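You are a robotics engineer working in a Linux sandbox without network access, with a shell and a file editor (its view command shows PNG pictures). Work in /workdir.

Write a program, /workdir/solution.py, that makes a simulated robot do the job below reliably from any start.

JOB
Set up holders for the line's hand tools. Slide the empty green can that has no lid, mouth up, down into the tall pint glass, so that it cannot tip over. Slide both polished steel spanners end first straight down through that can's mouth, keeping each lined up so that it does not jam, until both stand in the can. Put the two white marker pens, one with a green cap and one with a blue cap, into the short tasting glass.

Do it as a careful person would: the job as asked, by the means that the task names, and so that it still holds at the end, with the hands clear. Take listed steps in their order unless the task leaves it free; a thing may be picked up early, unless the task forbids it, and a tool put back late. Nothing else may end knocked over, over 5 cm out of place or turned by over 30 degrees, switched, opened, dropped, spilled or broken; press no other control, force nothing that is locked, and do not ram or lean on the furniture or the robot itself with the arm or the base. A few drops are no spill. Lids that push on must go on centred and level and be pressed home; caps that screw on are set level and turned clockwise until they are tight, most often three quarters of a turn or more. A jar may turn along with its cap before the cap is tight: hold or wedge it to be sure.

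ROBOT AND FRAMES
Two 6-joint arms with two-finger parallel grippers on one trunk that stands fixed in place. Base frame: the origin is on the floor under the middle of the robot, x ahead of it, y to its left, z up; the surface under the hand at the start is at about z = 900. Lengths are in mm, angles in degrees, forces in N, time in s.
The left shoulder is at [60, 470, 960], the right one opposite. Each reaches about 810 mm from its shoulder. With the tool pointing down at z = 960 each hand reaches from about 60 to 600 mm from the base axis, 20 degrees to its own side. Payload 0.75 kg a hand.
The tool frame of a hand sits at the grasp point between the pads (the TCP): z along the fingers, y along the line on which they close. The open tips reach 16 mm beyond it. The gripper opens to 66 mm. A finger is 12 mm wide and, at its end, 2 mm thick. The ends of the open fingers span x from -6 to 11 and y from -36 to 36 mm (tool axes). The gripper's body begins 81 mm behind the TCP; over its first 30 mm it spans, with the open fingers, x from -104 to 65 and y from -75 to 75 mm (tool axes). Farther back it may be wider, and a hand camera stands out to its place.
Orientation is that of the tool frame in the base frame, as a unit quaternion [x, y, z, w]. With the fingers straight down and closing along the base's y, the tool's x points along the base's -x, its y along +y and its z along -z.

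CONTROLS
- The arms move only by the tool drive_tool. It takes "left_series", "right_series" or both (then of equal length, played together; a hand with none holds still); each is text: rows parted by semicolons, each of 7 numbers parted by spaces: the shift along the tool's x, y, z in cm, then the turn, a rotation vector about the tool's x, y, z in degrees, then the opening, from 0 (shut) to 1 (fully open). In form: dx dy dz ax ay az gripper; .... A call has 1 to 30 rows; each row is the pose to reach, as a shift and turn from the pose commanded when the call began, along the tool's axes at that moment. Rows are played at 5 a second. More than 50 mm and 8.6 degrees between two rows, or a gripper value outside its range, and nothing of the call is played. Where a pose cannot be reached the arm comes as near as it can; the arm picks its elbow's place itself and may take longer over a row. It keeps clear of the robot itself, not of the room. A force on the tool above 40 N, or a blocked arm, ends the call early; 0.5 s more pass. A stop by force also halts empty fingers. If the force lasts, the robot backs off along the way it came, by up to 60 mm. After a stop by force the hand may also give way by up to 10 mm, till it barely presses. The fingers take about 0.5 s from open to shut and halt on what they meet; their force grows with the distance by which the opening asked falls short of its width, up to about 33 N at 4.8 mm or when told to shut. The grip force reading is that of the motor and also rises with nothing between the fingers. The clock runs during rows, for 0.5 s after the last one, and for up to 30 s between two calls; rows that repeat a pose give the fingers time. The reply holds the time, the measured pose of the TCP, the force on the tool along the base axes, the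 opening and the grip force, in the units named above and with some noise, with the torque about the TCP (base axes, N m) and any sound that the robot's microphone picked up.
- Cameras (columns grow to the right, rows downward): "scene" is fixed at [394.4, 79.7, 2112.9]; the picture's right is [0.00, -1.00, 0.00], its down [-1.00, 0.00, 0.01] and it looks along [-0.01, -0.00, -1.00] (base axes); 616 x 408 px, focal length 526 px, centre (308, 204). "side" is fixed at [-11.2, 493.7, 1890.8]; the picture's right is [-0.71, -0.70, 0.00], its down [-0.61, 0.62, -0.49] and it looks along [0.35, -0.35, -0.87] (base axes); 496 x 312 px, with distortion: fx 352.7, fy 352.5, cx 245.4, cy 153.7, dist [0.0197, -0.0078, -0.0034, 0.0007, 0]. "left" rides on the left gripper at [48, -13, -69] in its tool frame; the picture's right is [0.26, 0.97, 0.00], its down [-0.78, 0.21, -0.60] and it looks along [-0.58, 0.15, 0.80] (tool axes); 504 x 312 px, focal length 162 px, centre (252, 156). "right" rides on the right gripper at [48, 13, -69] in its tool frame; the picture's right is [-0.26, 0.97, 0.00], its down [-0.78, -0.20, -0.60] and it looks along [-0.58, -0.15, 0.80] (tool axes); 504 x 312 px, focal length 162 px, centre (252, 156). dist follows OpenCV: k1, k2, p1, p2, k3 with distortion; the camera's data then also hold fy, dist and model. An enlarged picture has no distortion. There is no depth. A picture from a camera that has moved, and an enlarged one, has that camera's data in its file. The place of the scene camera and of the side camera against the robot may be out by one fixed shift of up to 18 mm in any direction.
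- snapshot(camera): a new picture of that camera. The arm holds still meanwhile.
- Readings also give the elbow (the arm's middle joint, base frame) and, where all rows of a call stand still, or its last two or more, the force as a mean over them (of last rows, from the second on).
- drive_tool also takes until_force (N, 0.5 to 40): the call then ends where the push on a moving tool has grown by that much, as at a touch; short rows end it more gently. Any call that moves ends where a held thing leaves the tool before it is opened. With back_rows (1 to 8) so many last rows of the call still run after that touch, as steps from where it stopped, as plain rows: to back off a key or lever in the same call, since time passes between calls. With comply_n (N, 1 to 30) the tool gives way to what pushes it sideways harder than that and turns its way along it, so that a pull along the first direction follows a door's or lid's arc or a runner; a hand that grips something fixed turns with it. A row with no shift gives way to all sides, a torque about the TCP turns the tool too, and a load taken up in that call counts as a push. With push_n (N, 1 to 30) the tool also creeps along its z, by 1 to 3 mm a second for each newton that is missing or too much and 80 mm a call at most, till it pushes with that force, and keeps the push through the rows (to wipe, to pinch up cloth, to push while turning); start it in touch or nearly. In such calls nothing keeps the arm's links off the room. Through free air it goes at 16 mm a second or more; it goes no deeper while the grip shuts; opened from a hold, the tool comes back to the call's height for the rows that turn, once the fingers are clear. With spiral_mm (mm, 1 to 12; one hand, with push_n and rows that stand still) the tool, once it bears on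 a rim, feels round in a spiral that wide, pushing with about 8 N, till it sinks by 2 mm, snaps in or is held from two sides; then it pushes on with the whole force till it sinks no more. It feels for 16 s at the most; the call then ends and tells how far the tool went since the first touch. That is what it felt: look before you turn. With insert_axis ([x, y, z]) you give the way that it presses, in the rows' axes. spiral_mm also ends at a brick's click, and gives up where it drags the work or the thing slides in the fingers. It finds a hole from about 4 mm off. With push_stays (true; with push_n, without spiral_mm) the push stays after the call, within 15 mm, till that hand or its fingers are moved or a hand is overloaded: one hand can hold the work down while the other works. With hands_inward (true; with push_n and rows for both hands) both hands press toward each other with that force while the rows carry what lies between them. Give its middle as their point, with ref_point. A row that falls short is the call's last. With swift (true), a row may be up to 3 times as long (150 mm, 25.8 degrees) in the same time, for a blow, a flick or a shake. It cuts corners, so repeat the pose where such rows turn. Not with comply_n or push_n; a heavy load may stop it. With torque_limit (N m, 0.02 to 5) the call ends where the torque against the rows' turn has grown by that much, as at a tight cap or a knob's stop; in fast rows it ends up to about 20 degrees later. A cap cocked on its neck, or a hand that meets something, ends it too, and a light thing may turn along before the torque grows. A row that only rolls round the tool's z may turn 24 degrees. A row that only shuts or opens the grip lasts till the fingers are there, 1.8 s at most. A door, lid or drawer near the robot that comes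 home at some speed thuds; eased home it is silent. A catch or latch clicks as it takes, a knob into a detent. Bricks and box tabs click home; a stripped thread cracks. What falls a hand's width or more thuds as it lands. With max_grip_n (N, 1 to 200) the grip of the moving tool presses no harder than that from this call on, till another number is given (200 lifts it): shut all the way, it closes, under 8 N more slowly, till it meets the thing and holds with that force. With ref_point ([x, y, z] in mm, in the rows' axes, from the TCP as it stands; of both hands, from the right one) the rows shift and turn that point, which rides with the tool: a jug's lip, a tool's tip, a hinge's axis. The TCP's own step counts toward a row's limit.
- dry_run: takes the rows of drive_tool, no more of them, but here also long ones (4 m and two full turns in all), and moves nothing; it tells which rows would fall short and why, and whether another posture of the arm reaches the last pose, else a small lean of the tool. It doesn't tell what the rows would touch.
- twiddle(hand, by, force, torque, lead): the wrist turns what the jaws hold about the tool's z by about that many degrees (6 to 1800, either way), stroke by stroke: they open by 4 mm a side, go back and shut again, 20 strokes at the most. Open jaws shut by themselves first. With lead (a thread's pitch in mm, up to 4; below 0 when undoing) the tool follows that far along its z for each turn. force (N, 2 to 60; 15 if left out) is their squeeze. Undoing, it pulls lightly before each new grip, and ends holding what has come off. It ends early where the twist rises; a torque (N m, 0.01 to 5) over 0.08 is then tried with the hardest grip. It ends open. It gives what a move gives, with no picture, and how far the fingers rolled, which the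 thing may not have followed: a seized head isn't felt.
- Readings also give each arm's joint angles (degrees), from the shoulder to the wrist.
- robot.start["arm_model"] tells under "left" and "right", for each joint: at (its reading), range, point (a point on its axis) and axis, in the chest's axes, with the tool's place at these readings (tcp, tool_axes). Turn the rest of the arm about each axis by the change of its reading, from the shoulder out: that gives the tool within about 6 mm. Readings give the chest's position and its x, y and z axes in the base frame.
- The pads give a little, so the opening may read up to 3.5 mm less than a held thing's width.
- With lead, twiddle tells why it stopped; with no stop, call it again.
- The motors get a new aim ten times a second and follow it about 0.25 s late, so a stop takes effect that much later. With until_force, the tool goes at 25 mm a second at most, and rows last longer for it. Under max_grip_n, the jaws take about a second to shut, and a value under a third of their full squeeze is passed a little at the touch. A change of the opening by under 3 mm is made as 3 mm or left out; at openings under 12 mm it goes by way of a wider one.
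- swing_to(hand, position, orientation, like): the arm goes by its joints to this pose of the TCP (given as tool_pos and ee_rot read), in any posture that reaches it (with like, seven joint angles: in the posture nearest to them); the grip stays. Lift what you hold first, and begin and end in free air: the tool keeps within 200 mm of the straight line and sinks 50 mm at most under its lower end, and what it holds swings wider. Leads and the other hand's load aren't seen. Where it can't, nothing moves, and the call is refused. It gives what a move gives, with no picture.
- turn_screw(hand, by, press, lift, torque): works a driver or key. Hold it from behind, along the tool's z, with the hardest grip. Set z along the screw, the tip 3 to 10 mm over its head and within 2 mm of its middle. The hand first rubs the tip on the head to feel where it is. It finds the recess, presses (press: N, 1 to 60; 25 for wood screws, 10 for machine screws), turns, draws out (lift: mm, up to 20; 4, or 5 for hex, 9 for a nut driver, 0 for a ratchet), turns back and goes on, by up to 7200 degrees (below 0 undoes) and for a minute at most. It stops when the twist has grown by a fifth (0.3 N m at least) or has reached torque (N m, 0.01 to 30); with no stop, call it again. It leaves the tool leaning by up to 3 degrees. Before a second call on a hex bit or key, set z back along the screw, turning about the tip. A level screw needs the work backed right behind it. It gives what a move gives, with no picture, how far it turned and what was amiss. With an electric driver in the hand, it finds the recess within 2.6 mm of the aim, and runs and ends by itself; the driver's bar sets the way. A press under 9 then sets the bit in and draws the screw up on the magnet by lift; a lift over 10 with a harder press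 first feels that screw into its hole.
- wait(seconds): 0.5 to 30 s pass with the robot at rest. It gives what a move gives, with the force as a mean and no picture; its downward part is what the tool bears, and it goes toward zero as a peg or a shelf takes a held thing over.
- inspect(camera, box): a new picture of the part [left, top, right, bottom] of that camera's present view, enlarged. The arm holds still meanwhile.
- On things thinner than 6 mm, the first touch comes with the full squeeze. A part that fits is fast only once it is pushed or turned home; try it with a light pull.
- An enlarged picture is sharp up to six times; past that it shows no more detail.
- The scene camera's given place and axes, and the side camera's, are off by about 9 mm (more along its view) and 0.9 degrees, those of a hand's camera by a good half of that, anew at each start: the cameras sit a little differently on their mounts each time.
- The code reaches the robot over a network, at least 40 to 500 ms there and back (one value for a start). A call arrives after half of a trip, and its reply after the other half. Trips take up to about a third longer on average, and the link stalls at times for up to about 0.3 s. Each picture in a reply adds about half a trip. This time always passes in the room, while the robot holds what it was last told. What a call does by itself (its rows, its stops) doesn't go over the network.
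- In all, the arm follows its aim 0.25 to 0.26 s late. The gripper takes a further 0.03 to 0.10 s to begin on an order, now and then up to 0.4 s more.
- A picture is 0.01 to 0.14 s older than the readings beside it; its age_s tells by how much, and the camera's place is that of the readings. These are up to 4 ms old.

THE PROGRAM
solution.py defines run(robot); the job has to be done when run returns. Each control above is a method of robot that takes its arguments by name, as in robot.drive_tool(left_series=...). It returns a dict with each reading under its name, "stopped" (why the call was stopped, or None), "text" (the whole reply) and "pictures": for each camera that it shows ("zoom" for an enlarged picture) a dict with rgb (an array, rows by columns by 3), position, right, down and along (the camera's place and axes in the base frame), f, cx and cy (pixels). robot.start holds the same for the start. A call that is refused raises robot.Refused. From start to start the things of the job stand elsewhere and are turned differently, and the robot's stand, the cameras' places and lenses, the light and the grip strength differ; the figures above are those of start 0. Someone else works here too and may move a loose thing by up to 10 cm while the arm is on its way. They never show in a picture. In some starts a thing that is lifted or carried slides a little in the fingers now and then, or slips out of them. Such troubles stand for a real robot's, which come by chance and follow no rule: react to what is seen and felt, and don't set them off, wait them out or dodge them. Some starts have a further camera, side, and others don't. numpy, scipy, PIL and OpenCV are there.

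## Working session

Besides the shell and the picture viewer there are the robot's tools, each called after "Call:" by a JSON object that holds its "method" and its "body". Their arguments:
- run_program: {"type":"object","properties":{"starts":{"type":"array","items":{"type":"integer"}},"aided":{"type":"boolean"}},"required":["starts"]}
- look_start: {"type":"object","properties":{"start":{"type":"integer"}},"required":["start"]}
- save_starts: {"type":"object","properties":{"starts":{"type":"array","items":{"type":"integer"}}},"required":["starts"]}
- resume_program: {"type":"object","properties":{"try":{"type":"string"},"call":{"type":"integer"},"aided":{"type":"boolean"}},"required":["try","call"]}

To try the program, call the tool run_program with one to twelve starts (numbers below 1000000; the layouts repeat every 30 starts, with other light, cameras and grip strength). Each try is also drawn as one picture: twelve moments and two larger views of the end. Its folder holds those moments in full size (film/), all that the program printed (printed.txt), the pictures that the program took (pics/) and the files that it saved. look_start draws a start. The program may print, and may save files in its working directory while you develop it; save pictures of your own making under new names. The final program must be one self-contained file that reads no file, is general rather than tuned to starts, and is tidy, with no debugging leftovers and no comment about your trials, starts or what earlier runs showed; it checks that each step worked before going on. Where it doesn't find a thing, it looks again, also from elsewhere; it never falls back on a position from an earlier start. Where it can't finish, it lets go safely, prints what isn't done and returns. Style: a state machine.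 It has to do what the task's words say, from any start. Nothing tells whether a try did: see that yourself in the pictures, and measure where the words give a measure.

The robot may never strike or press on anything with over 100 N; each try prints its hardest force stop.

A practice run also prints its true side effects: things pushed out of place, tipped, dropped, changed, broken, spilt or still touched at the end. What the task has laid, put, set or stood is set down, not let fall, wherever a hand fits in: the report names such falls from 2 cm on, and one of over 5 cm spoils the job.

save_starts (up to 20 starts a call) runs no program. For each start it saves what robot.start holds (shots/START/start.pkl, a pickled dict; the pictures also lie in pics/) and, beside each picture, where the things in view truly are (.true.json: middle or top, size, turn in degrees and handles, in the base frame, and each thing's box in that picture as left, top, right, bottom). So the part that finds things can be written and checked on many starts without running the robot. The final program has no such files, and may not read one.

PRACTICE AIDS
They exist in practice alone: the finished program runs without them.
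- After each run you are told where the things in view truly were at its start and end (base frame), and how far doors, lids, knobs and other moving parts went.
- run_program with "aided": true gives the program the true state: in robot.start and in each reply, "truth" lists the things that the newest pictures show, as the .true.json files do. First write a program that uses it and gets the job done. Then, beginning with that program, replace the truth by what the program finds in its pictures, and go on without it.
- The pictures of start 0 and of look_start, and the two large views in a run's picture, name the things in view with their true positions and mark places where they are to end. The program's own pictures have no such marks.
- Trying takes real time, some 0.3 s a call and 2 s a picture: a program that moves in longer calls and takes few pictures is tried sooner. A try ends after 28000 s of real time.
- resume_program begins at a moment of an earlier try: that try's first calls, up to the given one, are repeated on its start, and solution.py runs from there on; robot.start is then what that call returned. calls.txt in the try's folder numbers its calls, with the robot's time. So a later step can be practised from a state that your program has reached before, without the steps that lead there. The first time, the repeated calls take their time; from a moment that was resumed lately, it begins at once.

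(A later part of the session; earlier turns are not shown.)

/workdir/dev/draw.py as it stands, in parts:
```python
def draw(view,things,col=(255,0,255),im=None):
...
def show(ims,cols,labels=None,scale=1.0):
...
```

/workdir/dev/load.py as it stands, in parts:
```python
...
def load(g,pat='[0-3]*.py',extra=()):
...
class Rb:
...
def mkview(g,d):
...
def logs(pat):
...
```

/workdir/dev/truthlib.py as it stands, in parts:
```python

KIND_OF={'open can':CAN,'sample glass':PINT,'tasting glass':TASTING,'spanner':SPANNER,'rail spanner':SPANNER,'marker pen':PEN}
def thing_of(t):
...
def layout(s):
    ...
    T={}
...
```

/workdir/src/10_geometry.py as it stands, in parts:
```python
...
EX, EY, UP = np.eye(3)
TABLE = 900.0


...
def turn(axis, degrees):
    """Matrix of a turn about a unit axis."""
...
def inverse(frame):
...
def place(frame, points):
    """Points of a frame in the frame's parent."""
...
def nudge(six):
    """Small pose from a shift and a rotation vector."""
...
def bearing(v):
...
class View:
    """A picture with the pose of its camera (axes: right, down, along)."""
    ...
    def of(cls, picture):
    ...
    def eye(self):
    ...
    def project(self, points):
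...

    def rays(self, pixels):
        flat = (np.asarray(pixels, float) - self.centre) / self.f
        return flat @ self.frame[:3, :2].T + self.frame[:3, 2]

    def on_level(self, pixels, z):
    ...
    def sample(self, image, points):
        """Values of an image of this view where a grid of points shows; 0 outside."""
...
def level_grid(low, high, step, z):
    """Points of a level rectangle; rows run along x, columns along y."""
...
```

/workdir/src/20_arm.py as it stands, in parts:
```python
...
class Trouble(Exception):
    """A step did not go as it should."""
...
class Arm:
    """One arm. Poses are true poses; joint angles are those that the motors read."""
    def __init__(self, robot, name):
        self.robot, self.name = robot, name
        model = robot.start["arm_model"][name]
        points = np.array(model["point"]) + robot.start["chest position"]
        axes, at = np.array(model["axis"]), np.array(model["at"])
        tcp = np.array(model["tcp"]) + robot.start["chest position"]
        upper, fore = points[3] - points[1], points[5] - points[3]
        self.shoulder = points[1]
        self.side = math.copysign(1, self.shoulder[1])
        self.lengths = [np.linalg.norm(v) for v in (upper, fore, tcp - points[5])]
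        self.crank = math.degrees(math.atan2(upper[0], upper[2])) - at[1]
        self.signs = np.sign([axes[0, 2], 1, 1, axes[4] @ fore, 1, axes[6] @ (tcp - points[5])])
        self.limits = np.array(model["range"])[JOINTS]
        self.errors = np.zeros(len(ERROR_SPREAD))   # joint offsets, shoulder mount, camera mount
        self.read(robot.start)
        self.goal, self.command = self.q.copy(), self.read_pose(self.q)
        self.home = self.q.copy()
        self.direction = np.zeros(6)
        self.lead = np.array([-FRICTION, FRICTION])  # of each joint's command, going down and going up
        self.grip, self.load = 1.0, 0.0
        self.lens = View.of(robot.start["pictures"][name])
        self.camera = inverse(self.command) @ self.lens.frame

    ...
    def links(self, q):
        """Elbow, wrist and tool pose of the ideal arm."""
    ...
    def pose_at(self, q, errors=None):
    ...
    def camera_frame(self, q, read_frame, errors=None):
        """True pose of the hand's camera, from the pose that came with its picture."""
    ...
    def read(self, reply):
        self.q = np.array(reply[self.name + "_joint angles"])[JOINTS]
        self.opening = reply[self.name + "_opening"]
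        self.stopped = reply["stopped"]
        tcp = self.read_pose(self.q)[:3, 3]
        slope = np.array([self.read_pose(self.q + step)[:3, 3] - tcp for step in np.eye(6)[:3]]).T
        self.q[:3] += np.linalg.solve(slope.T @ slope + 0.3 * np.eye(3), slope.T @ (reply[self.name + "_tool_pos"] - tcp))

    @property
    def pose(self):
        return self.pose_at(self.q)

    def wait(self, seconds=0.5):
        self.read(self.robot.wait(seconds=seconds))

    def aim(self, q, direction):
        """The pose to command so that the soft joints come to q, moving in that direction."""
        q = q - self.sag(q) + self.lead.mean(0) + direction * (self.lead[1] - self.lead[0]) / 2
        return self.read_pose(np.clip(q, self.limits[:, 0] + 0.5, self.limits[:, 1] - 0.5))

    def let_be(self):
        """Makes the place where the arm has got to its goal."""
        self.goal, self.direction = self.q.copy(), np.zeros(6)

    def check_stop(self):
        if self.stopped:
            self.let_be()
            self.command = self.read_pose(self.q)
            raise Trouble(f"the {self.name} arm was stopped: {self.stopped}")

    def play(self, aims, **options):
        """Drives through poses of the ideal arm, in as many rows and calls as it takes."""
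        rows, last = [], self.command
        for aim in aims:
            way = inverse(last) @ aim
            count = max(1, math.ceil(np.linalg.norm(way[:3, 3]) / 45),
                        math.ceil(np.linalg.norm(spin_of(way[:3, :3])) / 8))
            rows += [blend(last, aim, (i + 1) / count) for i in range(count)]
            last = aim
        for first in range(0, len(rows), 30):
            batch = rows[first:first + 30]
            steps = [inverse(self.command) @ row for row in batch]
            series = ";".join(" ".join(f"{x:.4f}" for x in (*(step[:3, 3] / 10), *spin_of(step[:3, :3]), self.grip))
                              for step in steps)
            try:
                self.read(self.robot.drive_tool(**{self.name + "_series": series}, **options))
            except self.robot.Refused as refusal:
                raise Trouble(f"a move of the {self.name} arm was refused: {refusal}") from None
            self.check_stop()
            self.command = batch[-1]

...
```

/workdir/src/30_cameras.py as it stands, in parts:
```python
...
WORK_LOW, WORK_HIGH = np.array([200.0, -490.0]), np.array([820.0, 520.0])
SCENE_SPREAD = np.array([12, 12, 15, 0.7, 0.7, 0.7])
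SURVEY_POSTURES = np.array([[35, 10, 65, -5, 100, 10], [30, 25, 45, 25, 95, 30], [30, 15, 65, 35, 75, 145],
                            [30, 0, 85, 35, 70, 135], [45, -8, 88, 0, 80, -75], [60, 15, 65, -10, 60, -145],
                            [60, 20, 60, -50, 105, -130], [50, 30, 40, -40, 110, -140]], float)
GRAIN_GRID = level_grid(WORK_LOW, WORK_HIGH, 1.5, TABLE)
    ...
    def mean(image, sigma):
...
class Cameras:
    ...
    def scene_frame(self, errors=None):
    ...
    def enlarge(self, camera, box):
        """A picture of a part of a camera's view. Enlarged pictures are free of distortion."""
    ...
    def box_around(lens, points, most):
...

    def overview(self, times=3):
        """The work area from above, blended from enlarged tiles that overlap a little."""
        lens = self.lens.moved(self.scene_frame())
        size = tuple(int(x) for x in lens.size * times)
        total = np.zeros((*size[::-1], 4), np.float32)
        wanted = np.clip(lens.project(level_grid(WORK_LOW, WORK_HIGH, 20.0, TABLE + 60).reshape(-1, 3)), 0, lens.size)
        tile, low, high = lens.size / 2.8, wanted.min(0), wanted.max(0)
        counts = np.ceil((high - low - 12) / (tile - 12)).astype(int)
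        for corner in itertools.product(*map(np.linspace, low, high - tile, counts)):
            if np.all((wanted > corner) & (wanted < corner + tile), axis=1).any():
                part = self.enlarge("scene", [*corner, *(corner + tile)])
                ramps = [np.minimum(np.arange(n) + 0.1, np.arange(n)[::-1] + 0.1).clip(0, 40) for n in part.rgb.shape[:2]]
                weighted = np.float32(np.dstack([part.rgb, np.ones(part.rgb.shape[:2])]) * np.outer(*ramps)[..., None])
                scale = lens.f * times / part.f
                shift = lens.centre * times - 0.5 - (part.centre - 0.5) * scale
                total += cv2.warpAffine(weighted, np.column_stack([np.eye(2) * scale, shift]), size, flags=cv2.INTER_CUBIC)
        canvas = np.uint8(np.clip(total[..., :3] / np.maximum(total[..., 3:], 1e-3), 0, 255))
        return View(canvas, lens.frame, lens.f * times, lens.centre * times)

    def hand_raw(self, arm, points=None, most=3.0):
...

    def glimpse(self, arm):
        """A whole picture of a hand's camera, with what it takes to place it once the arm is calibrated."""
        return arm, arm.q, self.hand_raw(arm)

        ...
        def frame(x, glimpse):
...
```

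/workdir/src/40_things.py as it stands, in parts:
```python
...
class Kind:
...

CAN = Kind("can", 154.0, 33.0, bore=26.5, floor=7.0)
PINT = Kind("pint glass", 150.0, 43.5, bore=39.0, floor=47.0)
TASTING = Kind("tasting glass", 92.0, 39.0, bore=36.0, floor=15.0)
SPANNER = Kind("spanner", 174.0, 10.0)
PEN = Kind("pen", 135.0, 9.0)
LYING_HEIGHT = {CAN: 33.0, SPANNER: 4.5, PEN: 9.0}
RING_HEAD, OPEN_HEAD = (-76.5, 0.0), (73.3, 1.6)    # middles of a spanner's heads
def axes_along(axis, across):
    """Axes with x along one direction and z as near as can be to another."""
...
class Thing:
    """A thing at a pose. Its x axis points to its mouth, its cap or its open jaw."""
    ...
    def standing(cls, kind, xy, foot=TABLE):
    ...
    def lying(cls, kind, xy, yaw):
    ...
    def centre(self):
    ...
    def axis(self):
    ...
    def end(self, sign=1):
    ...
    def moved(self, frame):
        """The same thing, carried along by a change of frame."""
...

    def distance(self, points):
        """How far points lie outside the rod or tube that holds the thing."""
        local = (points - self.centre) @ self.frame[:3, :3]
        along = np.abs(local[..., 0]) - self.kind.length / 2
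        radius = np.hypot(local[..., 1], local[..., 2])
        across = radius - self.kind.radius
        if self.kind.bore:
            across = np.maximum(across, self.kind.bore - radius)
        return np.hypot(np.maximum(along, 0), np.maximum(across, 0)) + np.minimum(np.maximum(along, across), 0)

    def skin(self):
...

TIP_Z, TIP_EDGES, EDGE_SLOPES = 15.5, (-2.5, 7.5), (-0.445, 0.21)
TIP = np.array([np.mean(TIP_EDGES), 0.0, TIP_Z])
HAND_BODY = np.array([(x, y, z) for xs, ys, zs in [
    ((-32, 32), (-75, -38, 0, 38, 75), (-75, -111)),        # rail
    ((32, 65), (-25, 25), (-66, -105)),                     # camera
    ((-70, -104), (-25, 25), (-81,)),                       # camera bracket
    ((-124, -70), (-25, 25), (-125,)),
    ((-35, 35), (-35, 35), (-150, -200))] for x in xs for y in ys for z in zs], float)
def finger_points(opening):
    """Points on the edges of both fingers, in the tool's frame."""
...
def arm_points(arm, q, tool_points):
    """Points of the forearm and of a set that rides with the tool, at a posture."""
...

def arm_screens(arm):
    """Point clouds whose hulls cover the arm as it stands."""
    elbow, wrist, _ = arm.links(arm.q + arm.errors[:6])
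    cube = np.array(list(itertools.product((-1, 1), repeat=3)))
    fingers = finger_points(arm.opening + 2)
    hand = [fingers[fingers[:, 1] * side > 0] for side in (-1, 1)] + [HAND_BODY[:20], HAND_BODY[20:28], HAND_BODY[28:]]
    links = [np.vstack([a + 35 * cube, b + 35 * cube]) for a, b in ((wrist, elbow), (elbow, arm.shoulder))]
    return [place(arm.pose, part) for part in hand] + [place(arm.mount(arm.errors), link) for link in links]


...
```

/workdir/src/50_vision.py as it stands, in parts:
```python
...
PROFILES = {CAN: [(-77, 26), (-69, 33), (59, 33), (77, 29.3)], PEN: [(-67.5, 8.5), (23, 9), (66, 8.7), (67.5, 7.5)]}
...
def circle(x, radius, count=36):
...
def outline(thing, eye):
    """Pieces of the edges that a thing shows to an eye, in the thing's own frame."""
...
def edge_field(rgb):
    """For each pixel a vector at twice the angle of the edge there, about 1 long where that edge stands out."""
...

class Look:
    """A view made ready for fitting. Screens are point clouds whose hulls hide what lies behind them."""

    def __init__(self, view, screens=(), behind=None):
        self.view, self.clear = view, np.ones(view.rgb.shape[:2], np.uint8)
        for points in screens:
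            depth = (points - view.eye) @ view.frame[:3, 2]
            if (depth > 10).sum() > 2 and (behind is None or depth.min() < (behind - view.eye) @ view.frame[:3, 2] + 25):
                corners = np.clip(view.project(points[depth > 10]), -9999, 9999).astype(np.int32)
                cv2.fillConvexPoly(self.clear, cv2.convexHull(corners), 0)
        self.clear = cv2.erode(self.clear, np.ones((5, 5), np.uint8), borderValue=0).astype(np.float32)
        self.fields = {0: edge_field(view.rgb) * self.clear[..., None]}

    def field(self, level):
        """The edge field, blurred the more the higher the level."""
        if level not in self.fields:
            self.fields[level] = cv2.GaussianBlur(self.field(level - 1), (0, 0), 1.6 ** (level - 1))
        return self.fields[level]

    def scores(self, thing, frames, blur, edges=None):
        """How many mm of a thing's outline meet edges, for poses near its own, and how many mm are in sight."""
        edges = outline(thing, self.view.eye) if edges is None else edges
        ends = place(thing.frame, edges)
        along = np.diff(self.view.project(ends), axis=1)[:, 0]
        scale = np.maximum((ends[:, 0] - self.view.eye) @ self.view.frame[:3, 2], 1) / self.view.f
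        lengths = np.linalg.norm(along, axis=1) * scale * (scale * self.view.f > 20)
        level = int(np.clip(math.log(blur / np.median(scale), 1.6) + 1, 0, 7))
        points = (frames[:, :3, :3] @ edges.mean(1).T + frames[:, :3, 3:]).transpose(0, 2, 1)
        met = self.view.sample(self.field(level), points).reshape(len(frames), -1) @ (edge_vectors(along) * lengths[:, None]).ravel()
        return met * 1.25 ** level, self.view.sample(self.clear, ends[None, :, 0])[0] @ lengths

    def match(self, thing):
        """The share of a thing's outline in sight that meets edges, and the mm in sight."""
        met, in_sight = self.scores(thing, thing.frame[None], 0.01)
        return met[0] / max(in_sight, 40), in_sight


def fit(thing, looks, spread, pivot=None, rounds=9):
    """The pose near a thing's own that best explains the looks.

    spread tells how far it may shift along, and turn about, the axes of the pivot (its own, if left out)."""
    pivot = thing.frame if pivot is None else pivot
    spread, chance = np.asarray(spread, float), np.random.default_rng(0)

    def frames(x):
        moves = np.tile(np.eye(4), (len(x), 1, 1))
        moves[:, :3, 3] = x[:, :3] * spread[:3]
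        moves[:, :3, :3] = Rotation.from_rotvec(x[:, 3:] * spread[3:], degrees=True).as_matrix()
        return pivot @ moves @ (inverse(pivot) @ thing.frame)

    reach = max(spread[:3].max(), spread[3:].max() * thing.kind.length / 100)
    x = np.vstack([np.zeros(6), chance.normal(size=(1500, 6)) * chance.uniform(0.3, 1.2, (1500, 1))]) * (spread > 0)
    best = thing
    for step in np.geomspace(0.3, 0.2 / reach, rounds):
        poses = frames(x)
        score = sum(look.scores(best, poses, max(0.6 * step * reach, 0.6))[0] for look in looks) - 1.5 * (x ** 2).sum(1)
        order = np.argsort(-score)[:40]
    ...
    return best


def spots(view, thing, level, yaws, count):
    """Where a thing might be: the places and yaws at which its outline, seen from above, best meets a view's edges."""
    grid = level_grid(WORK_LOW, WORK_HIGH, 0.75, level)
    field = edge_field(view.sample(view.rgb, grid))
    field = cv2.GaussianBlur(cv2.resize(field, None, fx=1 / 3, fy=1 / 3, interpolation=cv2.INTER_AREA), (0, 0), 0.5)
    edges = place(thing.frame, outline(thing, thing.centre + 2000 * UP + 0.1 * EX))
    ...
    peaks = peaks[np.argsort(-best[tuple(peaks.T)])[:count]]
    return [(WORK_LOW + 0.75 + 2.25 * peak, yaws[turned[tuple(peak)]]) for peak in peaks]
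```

View /workdir/view/a.png

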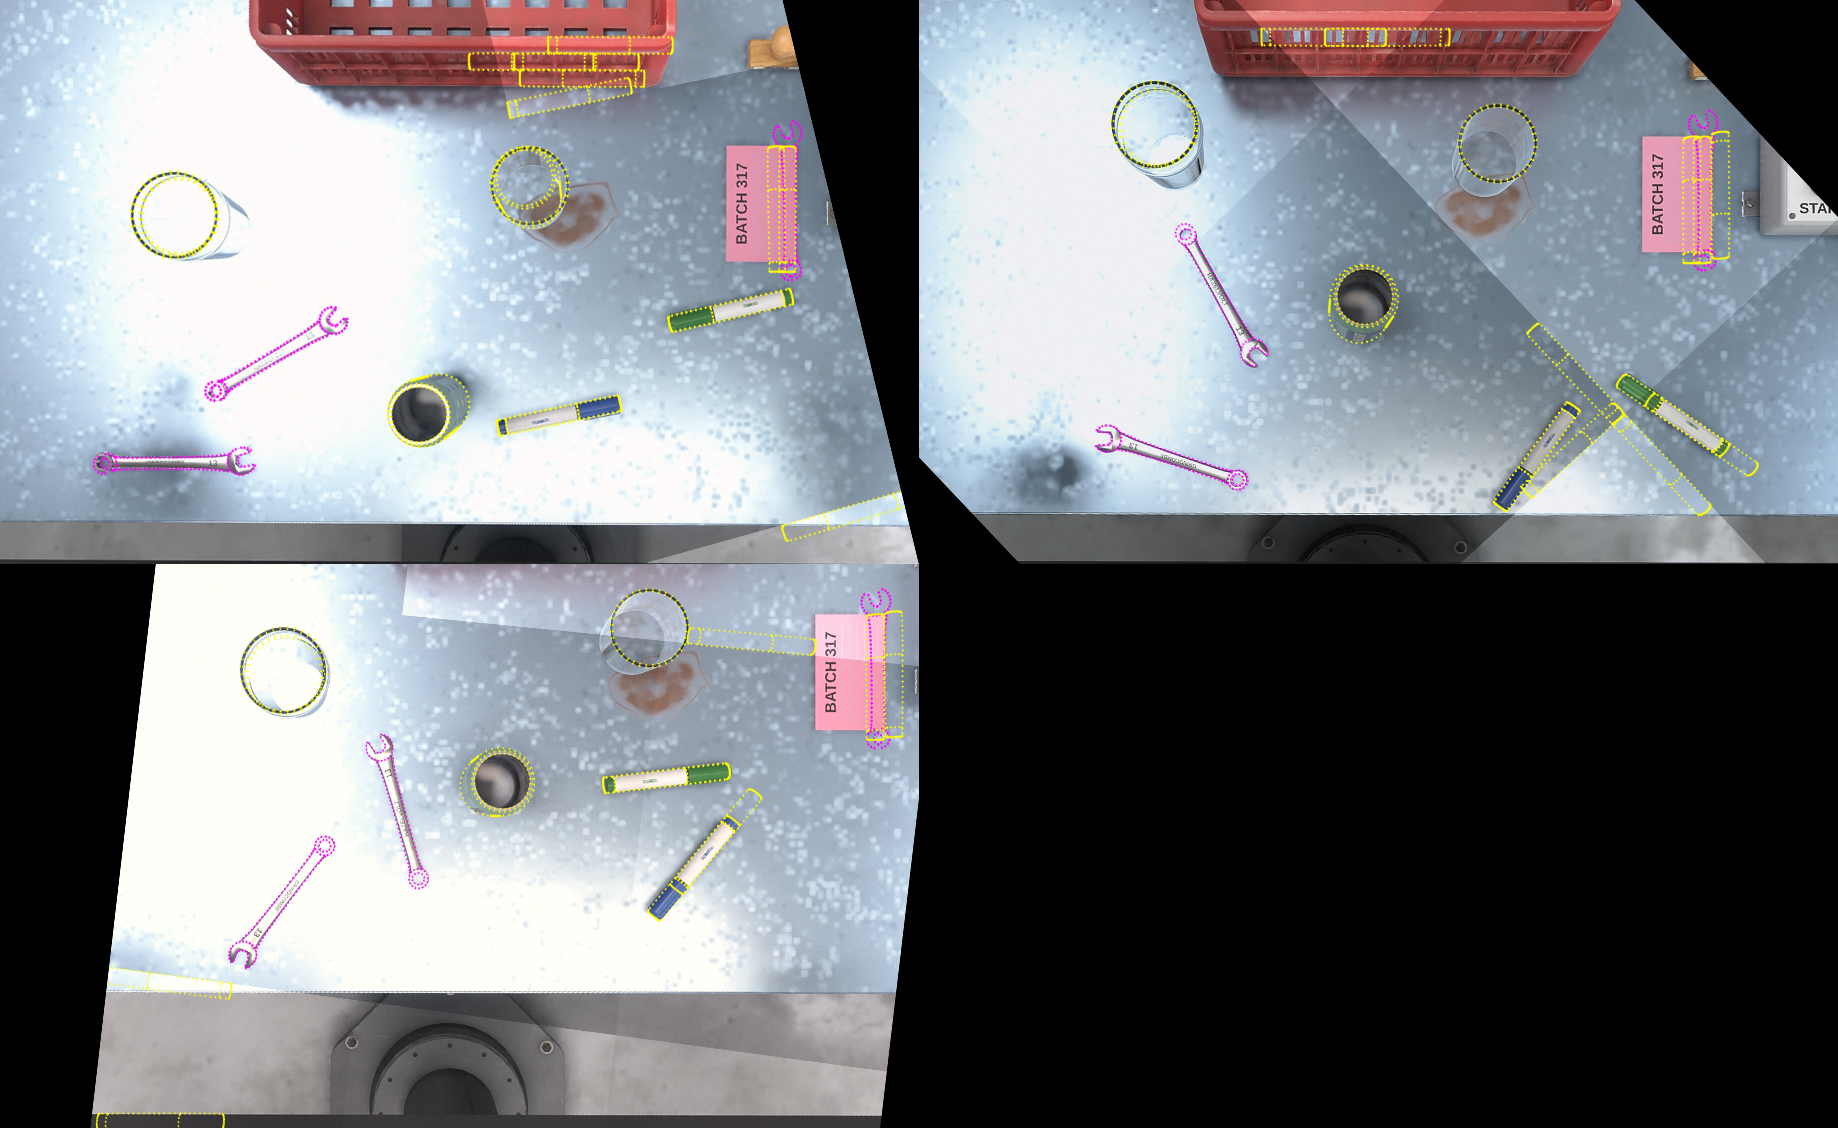

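```bash
cd /workdir
cat > /tmp/t.py <<'E'
import sys,time,json; sys.path.insert(0,'/workdir/dev')
from load import *
load(globals(),pat='[0-6]*.py',extra=['/workdir/dev/truthlib.py','/workdir/dev/draw.py'])
o=[]
for k in range(30):
    T=[t for f in glob.glob(f'/workdir/shots/{k}/pics/*.true.json') for t in json.load(open(f))['things']]
    v=View.of(Rb(k).start['pictures']['scene'])
    m=min(min((p:=v.project(t.skin())).min(),(v.size-p).min()) for t in layout(k))
    g=[t['centre'] for t in T if t['name']=='green start button']; c=[t['centre'] for t in T if t['name'] in('pilsner can','dark ale can')]
    o.append(f"{k}:{m:.0f}px btn{[round(x) for x in g[0][:2]] if g else ''} can{max(x[1] for x in c) if c else 0:.0f} pen{min(t.skin()[:,1].min() for t in layout(k)):.0f}")
print(' | '.join(o))
a=Arm(Rb(0),'left'); H=np.vstack([HAND_BODY,finger_points(66)])
for q in ([0,-19,91,0,109,0],[-25,-19,91,0,109,0],[10,-15,68,0,110,0],[45,0,58,0,105,0],[20,20,35,0,100,0],[45,-10,62,0,90,180],[15,5,50,0,85,170],[5,-5,55,0,95,170],[50,10,45,0,85,170]):
    q=np.array(q,float); eye=a.pose_at(q)@a.camera; v=a.lens.moved(eye)
    print(q,a.pose_at(q)[:3,3].round(),arm_points(a,q,H)[:,2].min().round(),eye[:3,3].round(),v.on_level([[252,156],[252,20]],900)[:,:2].round().tolist())
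E
python /tmp/t.py
```

```text
0:67px btn[600, -443] can-620 pen-259 | 1:38px btn[600, -443] can-620 pen-343 | 2:49px btn[600, -393] can-570 pen-99 | 3:71px btn[600, -443] can-620 pen-365 | 4:39px btn[650, -493] can-670 pen-264 | 5:40px btn[600, -493] can-670 pen-339 | 6:111px btn[600, -443] can-620 pen-292 | 7:51px btn[600, -443] can-620 pen-260 | 8:46px btn[700, -543] can-720 pen-285 | 9:26px btn[600, -443] can-620 pen-268 | 10:48px btn[650, -493] can-670 pen-295 | 11:61px btn[600, -443] can-620 pen-287 | 12:62px btn can-520 pen-130 | 13:47px btn[600, -493] can-670 pen-299 | 14:34px btn[600, -343] can-520 pen-188 | 15:88px btn[600, -493] can-670 pen-252 | 16:69px btn[650, -443] can-620 pen-288 | 17:33px btn[700, -443] can-620 pen-266 | 18:23px btn[600, -443] can-620 pen-255 | 19:81px btn[650, -493] can-670 pen-277 | 20:17px btn[650, -443] can-620 pen-191 | 21:58px btn[600, -493] can-670 pen-308 | 22:40px btn[600, -443] can-620 pen-315 | 23:58px btn[600, -393] can-570 pen-197 | 24:95px btn[600, -393] can-570 pen-176 | 25:63px btn[600, -543] can-720 pen-333 | 26:65px btn[650, -493] can-670 pen-287 | 27:49px btn[600, -493] can-670 pen-284 | 28:33px btn[600, -543] can-720 pen-406 | 29:43px btn[600, -443] can-620 pen-237
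[  0. -19.  91.   0. 109.   0.] [ 301.  470. 1156.] 1140.0 [ 254.  457. 1226.] [[480.0, 518.0], [230.0, 452.0]]
[-25. -19.  91.   0. 109.   0.] [ 278.  572. 1156.] 1140.0 [ 242.  540. 1226.] [[421.0, 691.0], [222.0, 525.0]]
[ 10. -15.  68.   0. 110.   0.] [ 334.  422. 1255.] 1238.0 [ 267.  420. 1307.] [[811.0, 430.0], [363.0, 397.0]]
[ 45.   0.  58.   0. 105.   0.] [ 324.  207. 1228.] 1211.0 [ 267.  244. 1281.] [[689.0, -41.0], [329.0, 174.0]]
[ 20.  20.  35.   0. 100.   0.] [ 519.  303. 1212.] 1195.0 [ 447.  315. 1255.] [[1080.0, 204.0], [578.0, 262.0]]
[ 45. -10.  62.   0.  90. 180.] [ 319.  211. 1293.] 1279.0 [ 325.  225. 1377.] [[286.0, 159.0], [627.0, -65.0]]
[ 15.   5.  50.   0.  85. 170.] [ 504.  351. 1273.] 1255.0 [ 499.  358. 1358.] [[519.0, 328.0], [917.0, 249.0]]
[  5.  -5.  55.   0.  95. 170.] [ 436.  437. 1293.] 1275.0 [ 437.  442. 1378.] [[422.0, 419.0], [815.0, 412.0]]
[ 50.  10.  45.   0.  85. 170.] [ 372.   99. 1264.] 1247.0 [ 371.  107. 1349.] [[371.0, 72.0], [646.0, -216.0]]
```

```bash
cd /workdir && python - <<'E'
p='src/30_cameras.py'; s=open(p).read()
a=s.index("    def overview"); b=s.index("    def glimpse")
s=s[:a]+'''    def mosaic(self, camera, lens, times=3):
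        """All that a camera sees of the work area, blended from enlarged tiles that overlap a little."""
        size = tuple(int(x) for x in lens.size * times)
        total = np.zeros((*size[::-1], 4), np.float32)
        wanted = np.clip(lens.project(level_grid(WORK_LOW, WORK_HIGH, 20.0, TABLE + 60).reshape(-1, 3)), 0, lens.size)
        tile = lens.size / 2.8
        low = np.minimum(wanted.min(0), lens.size - tile)
        high = np.maximum(wanted.max(0), low + tile)
        for corner in itertools.product(*map(np.linspace, low, high - tile, np.ceil((high - low - 12) / (tile - 12)).astype(int))):
            if np.all((wanted > corner) & (wanted < corner + tile), axis=1).any():
                part = self.enlarge(camera, [*corner, *(corner + tile)])
                ramps = [np.minimum(np.arange(n) + 0.1, np.arange(n)[::-1] + 0.1).clip(0, 40) for n in part.rgb.shape[:2]]
                weighted = np.float32(np.dstack([part.rgb, np.ones(part.rgb.shape[:2])]) * np.outer(*ramps)[..., None])
                scale = lens.f * times / part.f
                shift = lens.centre * times - 0.5 - (part.centre - 0.5) * scale
                total += cv2.warpAffine(weighted, np.column_stack([np.eye(2) * scale, shift]), size, flags=cv2.INTER_CUBIC)
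        canvas = np.uint8(np.clip(total[..., :3] / np.maximum(total[..., 3:], 1e-3), 0, 255))
        return View(canvas, lens.frame, lens.f * times, lens.centre * times)

    def overview(self, arm=None):
        """The work area as the overhead camera sees it, or as the camera of an arm does."""
        if arm:
            return self.mosaic(arm.name, arm.lens.moved(arm.eye_frame))
        return self.mosaic("scene", self.lens.moved(self.scene_frame()))

    def hand_of(self, arm, points, most=4.0):
        """The picture that a hand's camera has of some points."""
        view = self.enlarge(arm.name, self.box_around(arm.lens.moved(arm.eye_frame), points, most))
        return view.moved(arm.camera_frame(arm.q, view.frame))

'''+s[b:]
s=s.replace("return arm, arm.q, self.hand_raw(arm)","return arm, arm.q, self.enlarge(arm.name, [0, 0, *arm.lens.size])")
s=s.replace("SURVEY_POSTURES = np.array([[35, 10, 65, -5, 100, 10], [30, 25, 45, 25, 95, 30], [30, 15, 65, 35, 75, 145],\n                            [30, 0, 85, 35, 70, 135], [45, -8, 88, 0, 80, -75], [60, 15, 65, -10, 60, -145],\n                            [60, 20, 60, -50, 105, -130], [50, 30, 40, -40, 110, -140]], float)",
"""CALIBRATION_POSTURES = np.array([[35, 10, 65, -5, 100, 10], [30, 25, 45, 25, 95, 30], [30, 15, 65, 35, 75, 145],
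                                 [30, 0, 85, 35, 70, 135], [45, -8, 88, 0, 80, -75], [60, 15, 65, -10, 60, -145],
                                 [60, 20, 60, -50, 105, -130], [50, 30, 40, -40, 110, -140]], float)
SEARCH_POSTURES = np.array([[30, 5, 52, 0, 105, 0], [5, -5, 55, 0, 95, 160], [40, 10, 45, 0, 85, 160]], float)""")
open(p,'w').write(s)

p='src/20_arm.py'; s=open(p).read()
s=s.replace('''    def wait(self, seconds=0.5):''','''    @property
    def eye_frame(self):
        return self.pose @ self.camera @ nudge(self.errors[12:])

    def wait(self, seconds=0.5):''')
a=s.index("    def check_stop"); b=s.index("    def play")
s=s[:a]+'''    def take_stock(self):
        """Rows are steps from the last command, which a stop leaves unknown: this gives the arm a known one."""
        self.wait()
        self.let_be()
        self.command = self.aim(self.q, self.direction)
        try:
            self.read(self.robot.swing_to(hand=self.name, position=self.command[:3, 3].tolist(),
                                          orientation=Rotation.from_matrix(self.command[:3, :3]).as_quat().tolist(),
                                          like=np.insert(self.q, 2, 0).tolist()))
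            self.lost = bool(self.stopped)
        except self.robot.Refused:
            self.lost = True

'''+s[b:]
s=s.replace("            self.check_stop()\n","""            if self.stopped:
                self.lost = True
                raise Trouble(f"the {self.name} arm was stopped: {self.stopped}")
""")
s=s.replace("        self.grip, self.load = 1.0, 0.0\n","        self.grip, self.load, self.lost = 1.0, 0.0, False\n")
s=s.replace('''            self.let_be()
            raise Trouble(f"the {self.name} arm did not get''','''            self.lost = True
            raise Trouble(f"the {self.name} arm did not get''')
open(p,'w').write(s)

p='src/40_things.py'; s=open(p).read()
s=s.replace('floor=7.0','floor=4.0').replace('floor=15.0','floor=12.0')
s=s.replace('SPANNER = Kind("spanner", 174.0, 10.0)','SPANNER = Kind("spanner", 174.0, 15.0)')
s=s.replace("LYING_HEIGHT =","HOLDER_FOR = {CAN: PINT, SPANNER: CAN, PEN: TASTING}    # in the order of the job\nCOUNT = {PINT: 1, TASTING: 1, CAN: 1, SPANNER: 2, PEN: 2}\nLYING_HEIGHT =")
a=s.index("    def distance(self, points)"); b=s.index("TIP_Z, TIP_EDGES")
s=s[:a]+'''    @property
    def foot(self):
        return self.end(-math.copysign(1, self.axis[2]))

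    def holds(self, thing):
        """Whether a thing's foot is well down in this holder."""
        height, *aside = place(inverse(self.frame), thing.foot)
        return height < self.kind.length / 2 - 35 and math.hypot(*aside) < self.kind.bore + 3 and thing.upright

    def half_width(self, along):
        if self.kind is SPANNER:
            return np.interp(along, [-70, -62, 50, 66], [10.6, 7, 8, 15.5])
        return np.full_like(along, self.kind.radius)

    def distance(self, points):
        """How far points lie outside the bar, rod or tube that holds the thing."""
        x, y, z = np.moveaxis((points - self.centre) @ self.frame[:3, :3], -1, 0)
        if self.kind is SPANNER:
            gaps = [np.abs(y) - self.half_width(x), np.abs(z) - LYING_HEIGHT[SPANNER]]
        else:
            gaps = [np.maximum(np.hypot(y, z) - self.kind.radius, (self.kind.bore or -99) - np.hypot(y, z))]
        gaps = np.array(gaps + [np.abs(x) - self.kind.length / 2])
        return np.linalg.norm(np.maximum(gaps, 0), axis=0) + np.minimum(gaps.max(0), 0)

    def skin(self):
        along, angle = np.meshgrid(np.linspace(-0.5, 0.5, 9) * self.kind.length, np.arange(8) * math.pi / 4)
        thickness = LYING_HEIGHT.get(self.kind, self.kind.radius)
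        return place(self.frame, np.dstack([along, self.half_width(along) * np.cos(angle), thickness * np.sin(angle)]).reshape(-1, 3))


'''+s[b:]
s=s.replace('''def arm_screens(arm):
    """Point clouds whose hulls cover the arm as it stands."""
    elbow, wrist, _ = arm.links(arm.q + arm.errors[:6])
    cube = np.array(list(itertools.product((-1, 1), repeat=3)))
''','''def arm_screens(arm):
    """Point clouds whose hulls cover the arm as it stands; the first two are the fingers."""
    elbow, wrist, _ = arm.links(arm.q + arm.errors[:6])
''').replace("35 * cube, b + 35 * cube","35 * CUBE, b + 35 * CUBE")
open(p,'w').write(s)
p='src/10_geometry.py'; s=open(p).read()
s=s.replace("TABLE = 900.0\n","CUBE = np.array(list(itertools.product((-1.0, 1.0), repeat=3)))\nTABLE = 900.0\n")
open(p,'w').write(s)

p='src/50_vision.py'; s=open(p).read()
a=s.index("class Look:"); b=s.index("    def field(self, level)")
s=s[:a]+'''class Look:
    """A view made ready for fitting.

    Screens are point clouds whose hulls hide things, unless they lie well beyond the point of interest.
    A vessel hides them too, except through its mouth."""

    def __init__(self, view, screens=(), interest=None, vessel=None):
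        self.view, self.clear = view, np.ones(view.rgb.shape[:2], np.uint8)
        if vessel:
            self.paint(place(vessel.frame, np.vstack([circle(*ring) for ring in PROFILES[vessel.kind]])), 0)
            self.paint(place(vessel.frame, circle(vessel.kind.length / 2, vessel.kind.bore)), 1)
        for points in screens:
            if interest is None or view.depth(points).min() < view.depth(interest) + 25:
                self.paint(points, 0)
        self.clear[view.rgb.max(2) == 0] = 0
        self.clear = cv2.erode(self.clear, np.ones((5, 5), np.uint8), borderValue=0).astype(np.float32)
        self.fields = {0: edge_field(view.rgb) * self.clear[..., None]}

    def paint(self, points, value):
        corners = np.clip(self.view.project(points[self.view.depth(points) > 10]), -9999, 9999).astype(np.int32)
        if len(corners) > 2:
            cv2.fillConvexPoly(self.clear, cv2.convexHull(corners), value)

    def sees(self, points):
        return (self.view.sample(self.clear, points[None])[0] > 0.5) & (self.view.depth(points) > 20)

    def colours(self, points):
        return self.view.sample(self.view.rgb, points[None])[0][self.sees(points)].astype(float) + 1

'''+s[b:]
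s=s.replace("scale = np.maximum((ends[:, 0] - self.view.eye) @ self.view.frame[:3, 2], 1) / self.view.f","scale = np.maximum(self.view.depth(ends[:, 0]), 1) / self.view.f")
s=s.replace("self.view.sample(self.clear, ends[None, :, 0])[0] @ lengths","lengths[self.sees(ends[:, 0])].sum()")
s=s.replace('''    def match(self, thing):''','''    def match(self, thing, edges=None):''').replace("thing.frame[None], 0.01)","thing.frame[None], 0.01, edges)")
s=s.replace('''def fit(thing, looks''','''def facing(thing, eye, alongs):
    """Points at some places along a round thing, on the side that it turns to an eye."""
    across = axes_along(thing.axis, eye - thing.centre)
    ring = thing.kind.radius * across[:, 1:] @ np.array([[-0.7, -0.35, 0, 0.35, 0.7], [0.7, 0.94, 1, 0.94, 0.7]])
    return (thing.centre + np.outer(alongs, thing.axis)[:, None] + ring.T).reshape(-1, 3)


def cap_colour(look, pen):
    """The colour of a pen's cap and plug against its white barrel: "green", "blue" or None."""
    cap, barrel = (look.colours(facing(pen, look.view.eye, alongs))
                   for alongs in ([-63, *range(28, 64, 4)], range(-52, 17, 4)))
    if min(len(cap), len(barrel)) < 3:
        return None
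    red, green, blue = np.median(cap, 0) / np.median(barrel, 0)
    if red < 0.7 and max(green, blue) > 1.3 * red:
        return "green" if green > blue else "blue"
    return None


def likeness(look, thing):
    """How well a look shows a thing at its pose: the match of its outline, marked down for what does not suit."""
    share, eye = look.match(thing)[0], look.view.eye
    if thing.kind is PEN and not cap_colour(look, thing):
        return 0.0
    if thing.kind is SPANNER:
        edges = outline(thing, eye)
        heads = [look.match(thing, edges[sign * edges[:, 0, 0] > 60]) for sign in (-1, 1)]
        return min([share] + [1.7 * head for head, in_sight in heads if in_sight > 40])
    if thing.kind is CAN:
        skin = look.colours(facing(thing, eye, range(-60, 75, 6)))
        green = np.mean(skin[:, 1] > 1.03 * skin[:, ::2].mean(1) + 1) if len(skin) > 10 else 1.0
        return share * min(1.0, green / 0.12)
    return share


def fit(thing, looks''')
s=s.replace('''def spots(view, thing, level, yaws, count):
    """Where a thing might be: the places and yaws at which its outline, seen from above, best meets a view's edges."""
    grid = level_grid(WORK_LOW, WORK_HIGH, 0.75, level)
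    field = edge_field(view.sample(view.rgb, grid))
''','''def spots(look, thing, count):
    """Where a thing might be: the shifts and yaws at which its outline, seen from above, best meets a look's edges."""
    level, yaws = (thing.end()[2], [0]) if thing.upright else (thing.centre[2], range(0, 180, 4))
    grid = level_grid(WORK_LOW, WORK_HIGH, 0.75, level)
    field = edge_field(look.view.sample(look.view.rgb, grid)) * look.view.sample(look.clear, grid)[..., None]
''').replace("    return [(WORK_LOW + 0.75 + 2.25 * peak, yaws[turned[tuple(peak)]]) for peak in peaks]\n",
"    return [thing.moved(pose([*(WORK_LOW + 0.75 + 2.25 * peak), 0], turn(UP, yaws[turned[tuple(peak)]]))) for peak in peaks]\n")
s=s.replace('"""Where a thing might be: the shifts and yaws at which its outline, seen from above, best meets a look\'s edges."""','"""Copies of a thing at the origin, moved to where its outline, seen from above, best meets a look\'s edges."""')
open(p,'w').write(s)
p='src/10_geometry.py'; s=open(p).read()
s=s.replace('''    def rays(self''','''    def depth(self, points):
        return (points - self.eye) @ self.frame[:3, 2]

    def rays(self''')
open(p,'w').write(s)
E
cat > src/55_bench.py <<'E'

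# ------------------------------------------------------ what is on the bench

SURE = {PINT: 0.38, TASTING: 0.38, CAN: 0.28, SPANNER: 0.33, PEN: 0.33}     # likeness that counts as found


def refit(thing, looks, shift, angle=0.0, rounds=9):
    """Fits a thing that stands or lies on the bench."""
    level = pose(thing.centre, turn(UP, 0 if thing.upright else bearing(thing.axis)))
    shifts = np.broadcast_to(shift, 2)
    return fit(thing, looks, [*shifts, 0, 0, 0, 0 if thing.upright else angle], level, rounds)


def candidates(look, model, count):
    """Things like a model that a look may show, each with its likeness."""
    turns = [np.eye(3)] if model.upright else [np.eye(3), turn(UP, 180)]
    turns += [turn(EX, 180), turn(EY, 180)] if model.kind is SPANNER else []
    found = []
    for spot in spots(look, model, count):
        fitted = [refit(Thing(spot.kind, spot.frame @ pose(axes=way)), [look], 3 if model.upright else (10, 3), 2, 6)
                  for way in turns]
        found.append(max(((likeness(look, thing), thing) for thing in fitted), key=lambda entry: entry[0]))
    return sorted(found, key=lambda entry: -entry[0])


def overlap(a, b):
    """Whether two things would have to be in the same place."""
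    lines = [thing.centre[:2] + np.outer(np.linspace(-0.4, 0.4, 17) * thing.kind.length, thing.axis[:2]) for thing in (a, b)]
    gaps = np.linalg.norm(lines[0][:, None] - lines[1], axis=2).min(1)
    reach = 0.7 * (a.kind.radius + b.kind.radius)
    return gaps.min() < reach if a.upright or b.upright else np.mean(gaps < reach) > 0.4


def find_can(look, screens):
    """The open can, and the pint glass too if the can stands in it; an empty list if there is none."""
    on_bench, raised = (candidates(look, Thing.standing(CAN, (0, 0), TABLE + lift), 3) for lift in (0, PINT.floor))
    for score, can in raised[:1]:
        around = Look(look.view, [*screens, can.skin()[can.skin()[:, 2] > TABLE + PINT.length - 30]])
        pint = refit(Thing.standing(PINT, can.centre), [around], 4)
        if score > SURE[CAN] and around.match(pint)[0] > 0.3 and pint.holds(can):
            return [can, pint]
    if not on_bench or on_bench[0][0] < SURE[CAN]:
        on_bench = candidates(look, Thing.lying(CAN, (0, 0), 0), 12)
    return [can for score, can in on_bench[:1] if score > SURE[CAN]]


class Bench:
    """What is known of the things. Those in holders are remembered; all others are looked for anew."""

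    def __init__(self):
        self.free = []                              # holders, and rods that lie
        self.stowed = {SPANNER: [], PEN: []}        # placed from the mouths of their holders
        self.clutter = None

    def of(self, kind):
        return [thing for thing in self.free if thing.kind is kind]

    def holder_for(self, kind):
        return next(iter(self.of(HOLDER_FOR[kind])), None)

    def inside(self, kind):
        """The things of a kind that stand in their holder."""
        holder = self.holder_for(kind)
        if holder is None:
            return []
        if kind is CAN:
            return [can for can in self.of(CAN) if holder.holds(can)]
        return [thing.moved(pose(holder.end())) for thing in self.stowed[kind]]

    def waiting(self, kind):
        return [thing for thing in self.of(kind) if kind is not CAN or thing not in self.inside(CAN)]

    @property
    def things(self):
        return self.free + self.inside(SPANNER) + self.inside(PEN)

    def replace(self, old, new=None):
        self.free = [thing for thing in self.free if thing is not old] + [new] * (new is not None)

    def stow(self, thing):
        if thing.kind is CAN:
            self.free.append(thing)
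        else:
            self.stowed[thing.kind].append(thing.moved(pose(-self.holder_for(thing.kind).end())))

    def missing(self, held=None):
        """The kinds of which not all things are accounted for."""
        return [kind for kind, count in COUNT.items()
                if len(self.of(kind)) + len(self.stowed.get(kind, ())) + (kind is held) < count]

    def search(self, view, screens, held=None, anew=False):
        """Adds what a view shows of the things that are missing; anew, it first forgets all that the view could show."""
        look = Look(view, screens)
        if anew:
            self.free = [thing for thing in self.free if look.sees(thing.skin()).mean() < 0.7]
        if CAN in self.missing(held):
            for thing in find_can(look, screens):
                self.replace(next(iter(self.of(thing.kind)), None), thing)
        look = Look(view, [*screens, *(can.skin() for can in self.of(CAN))])
        wanted = self.missing(held) + [kind for kind in self.stowed if anew and self.stowed[kind]]
        for kind in (PINT, TASTING, PEN, SPANNER):
            if kind in wanted:
                model = Thing.standing(kind, (0, 0)) if kind.bore else Thing.lying(kind, (0, 0), 0)
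                for score, thing in candidates(look, model, 4 if kind.bore else 24):
                    room = len(self.of(kind)) + (kind is held) < COUNT[kind]
                    if score > SURE[kind] and room and not any(overlap(thing, other) for other in self.free):
                        self.free.append(thing)
        for kind, stowed in self.stowed.items():
            del stowed[COUNT[kind] - len(self.of(kind)) - (kind is held):]

    def note_clutter(self, view):
        """Marks what is strongly coloured and none of the job's: the crate, the controls and the like."""
        hsv = cv2.cvtColor(cv2.GaussianBlur(view.rgb, (0, 0), 2), cv2.COLOR_RGB2HSV)
        others = Look(view, [thing.skin() for thing in self.things]).clear > 0
        marks = cv2.morphologyEx(np.uint8((hsv[..., 1] > 125) & (hsv[..., 2] > 60) & others), cv2.MORPH_OPEN, np.ones((7, 7)))
        gaps = cv2.distanceTransform(1 - marks, cv2.DIST_L2, 3) * (view.eye[2] - TABLE) / view.f
        self.clutter = View(np.float32(np.clip(1.3 - gaps / 35, 0, 1)), view.frame, view.f, view.centre)

    def risk(self, points):
        """Grows with the low points that may be in clutter: they, and the bench under them, show among it."""
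        low = points[points[:, 2] < TABLE + 190]
        if self.clutter is None or not len(low):
            return 0.0
        under = low * [1, 1, 0] + TABLE * UP
        return 8 * float(self.clutter.sample(self.clutter.rgb, np.array([low, under])).min(0).max())

E
cat > /tmp/t.py <<'E'
import sys,time; sys.path.insert(0,'/workdir/dev')
from load import *
load(globals(),pat='[0-6]*.py',extra=['/workdir/dev/truthlib.py','/workdir/dev/draw.py'])
ims=[]
for n,d in logs('019_start[138]'):
    s=d['shots'][0]; v=mkview(globals(),s['view']); T=[thing_of(t) for t in s['truth0'] if t['name'] in KIND_OF]
    t0=time.time(); b=Bench(); b.search(v,[],anew=True); b.note_clutter(v); L=Look(v)
    print(n,round(time.time()-t0,1),[(t.kind.name[:3],round(likeness(L,t),2).item() if likeness(L,t) else 0,round(min(np.linalg.norm(t.end()-u.end()) for u in T if u.kind is t.kind))) for t in b.free])
    for k in (SPANNER,PEN): print('   ',k.name,[round(float(x),2) for x,t in candidates(L,Thing.lying(k,(0,0),0),24) if min(np.linalg.norm(t.centre-u.centre) for u in T if u.kind is k)>40][:5])
    print('    lying can',[round(float(x),2) for x,t in candidates(L,Thing.lying(CAN,(0,0),0),12)][:5])
    im=draw(v,b.free); im[...,1]=np.maximum(im[...,1],b.clutter.rgb*255)
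    ims.append(v.sample(im,level_grid(WORK_LOW,WORK_HIGH,1.8,TABLE))[::-1,::-1])
show(ims,3)
E
python /tmp/t.py
```

```text
019_start1 6.9 [('can', 0.64, 6), ('pin', 0.74, 7), ('tas', 0.73, 7), ('pen', 0.69, 5), ('pen', 0.67, 9)]
    spanner [0.27, 0.27, 0.27, 0.26, 0.26]
    pen [0.0, 0.0, 0.0, 0.0, 0.0]
    lying can [0.0, 0.0, 0.0, 0.0, 0.0]
019_start3 6.9 [('can', 0.49, 7), ('pin', 0.63, 6), ('tas', 0.74, 5), ('pen', 0.64, 4), ('pen', 0.54, 7), ('spa', 0.64, 10), ('spa', 0.52, 7)]
    spanner [0.31, 0.22, 0.19, 0.19, 0.19]
    pen [0.0, 0.0, 0.0, 0.0, 0.0]
    lying can [0.18, 0.08, 0.0, 0.0, 0.0]
019_start8 6.5 [('can', 0.49, 4), ('pin', 0.56, 5), ('tas', 0.76, 3), ('pen', 0.65, 2), ('pen', 0.64, 5), ('spa', 0.58, 6), ('spa', 0.55, 4)]
    spanner [0.17, 0.17, 0.17, 0.16, 0.16]
    pen [0.0, 0.0, 0.0, 0.0, 0.0]
    lying can [0.0, 0.0, 0.0, 0.0, 0.0]
```

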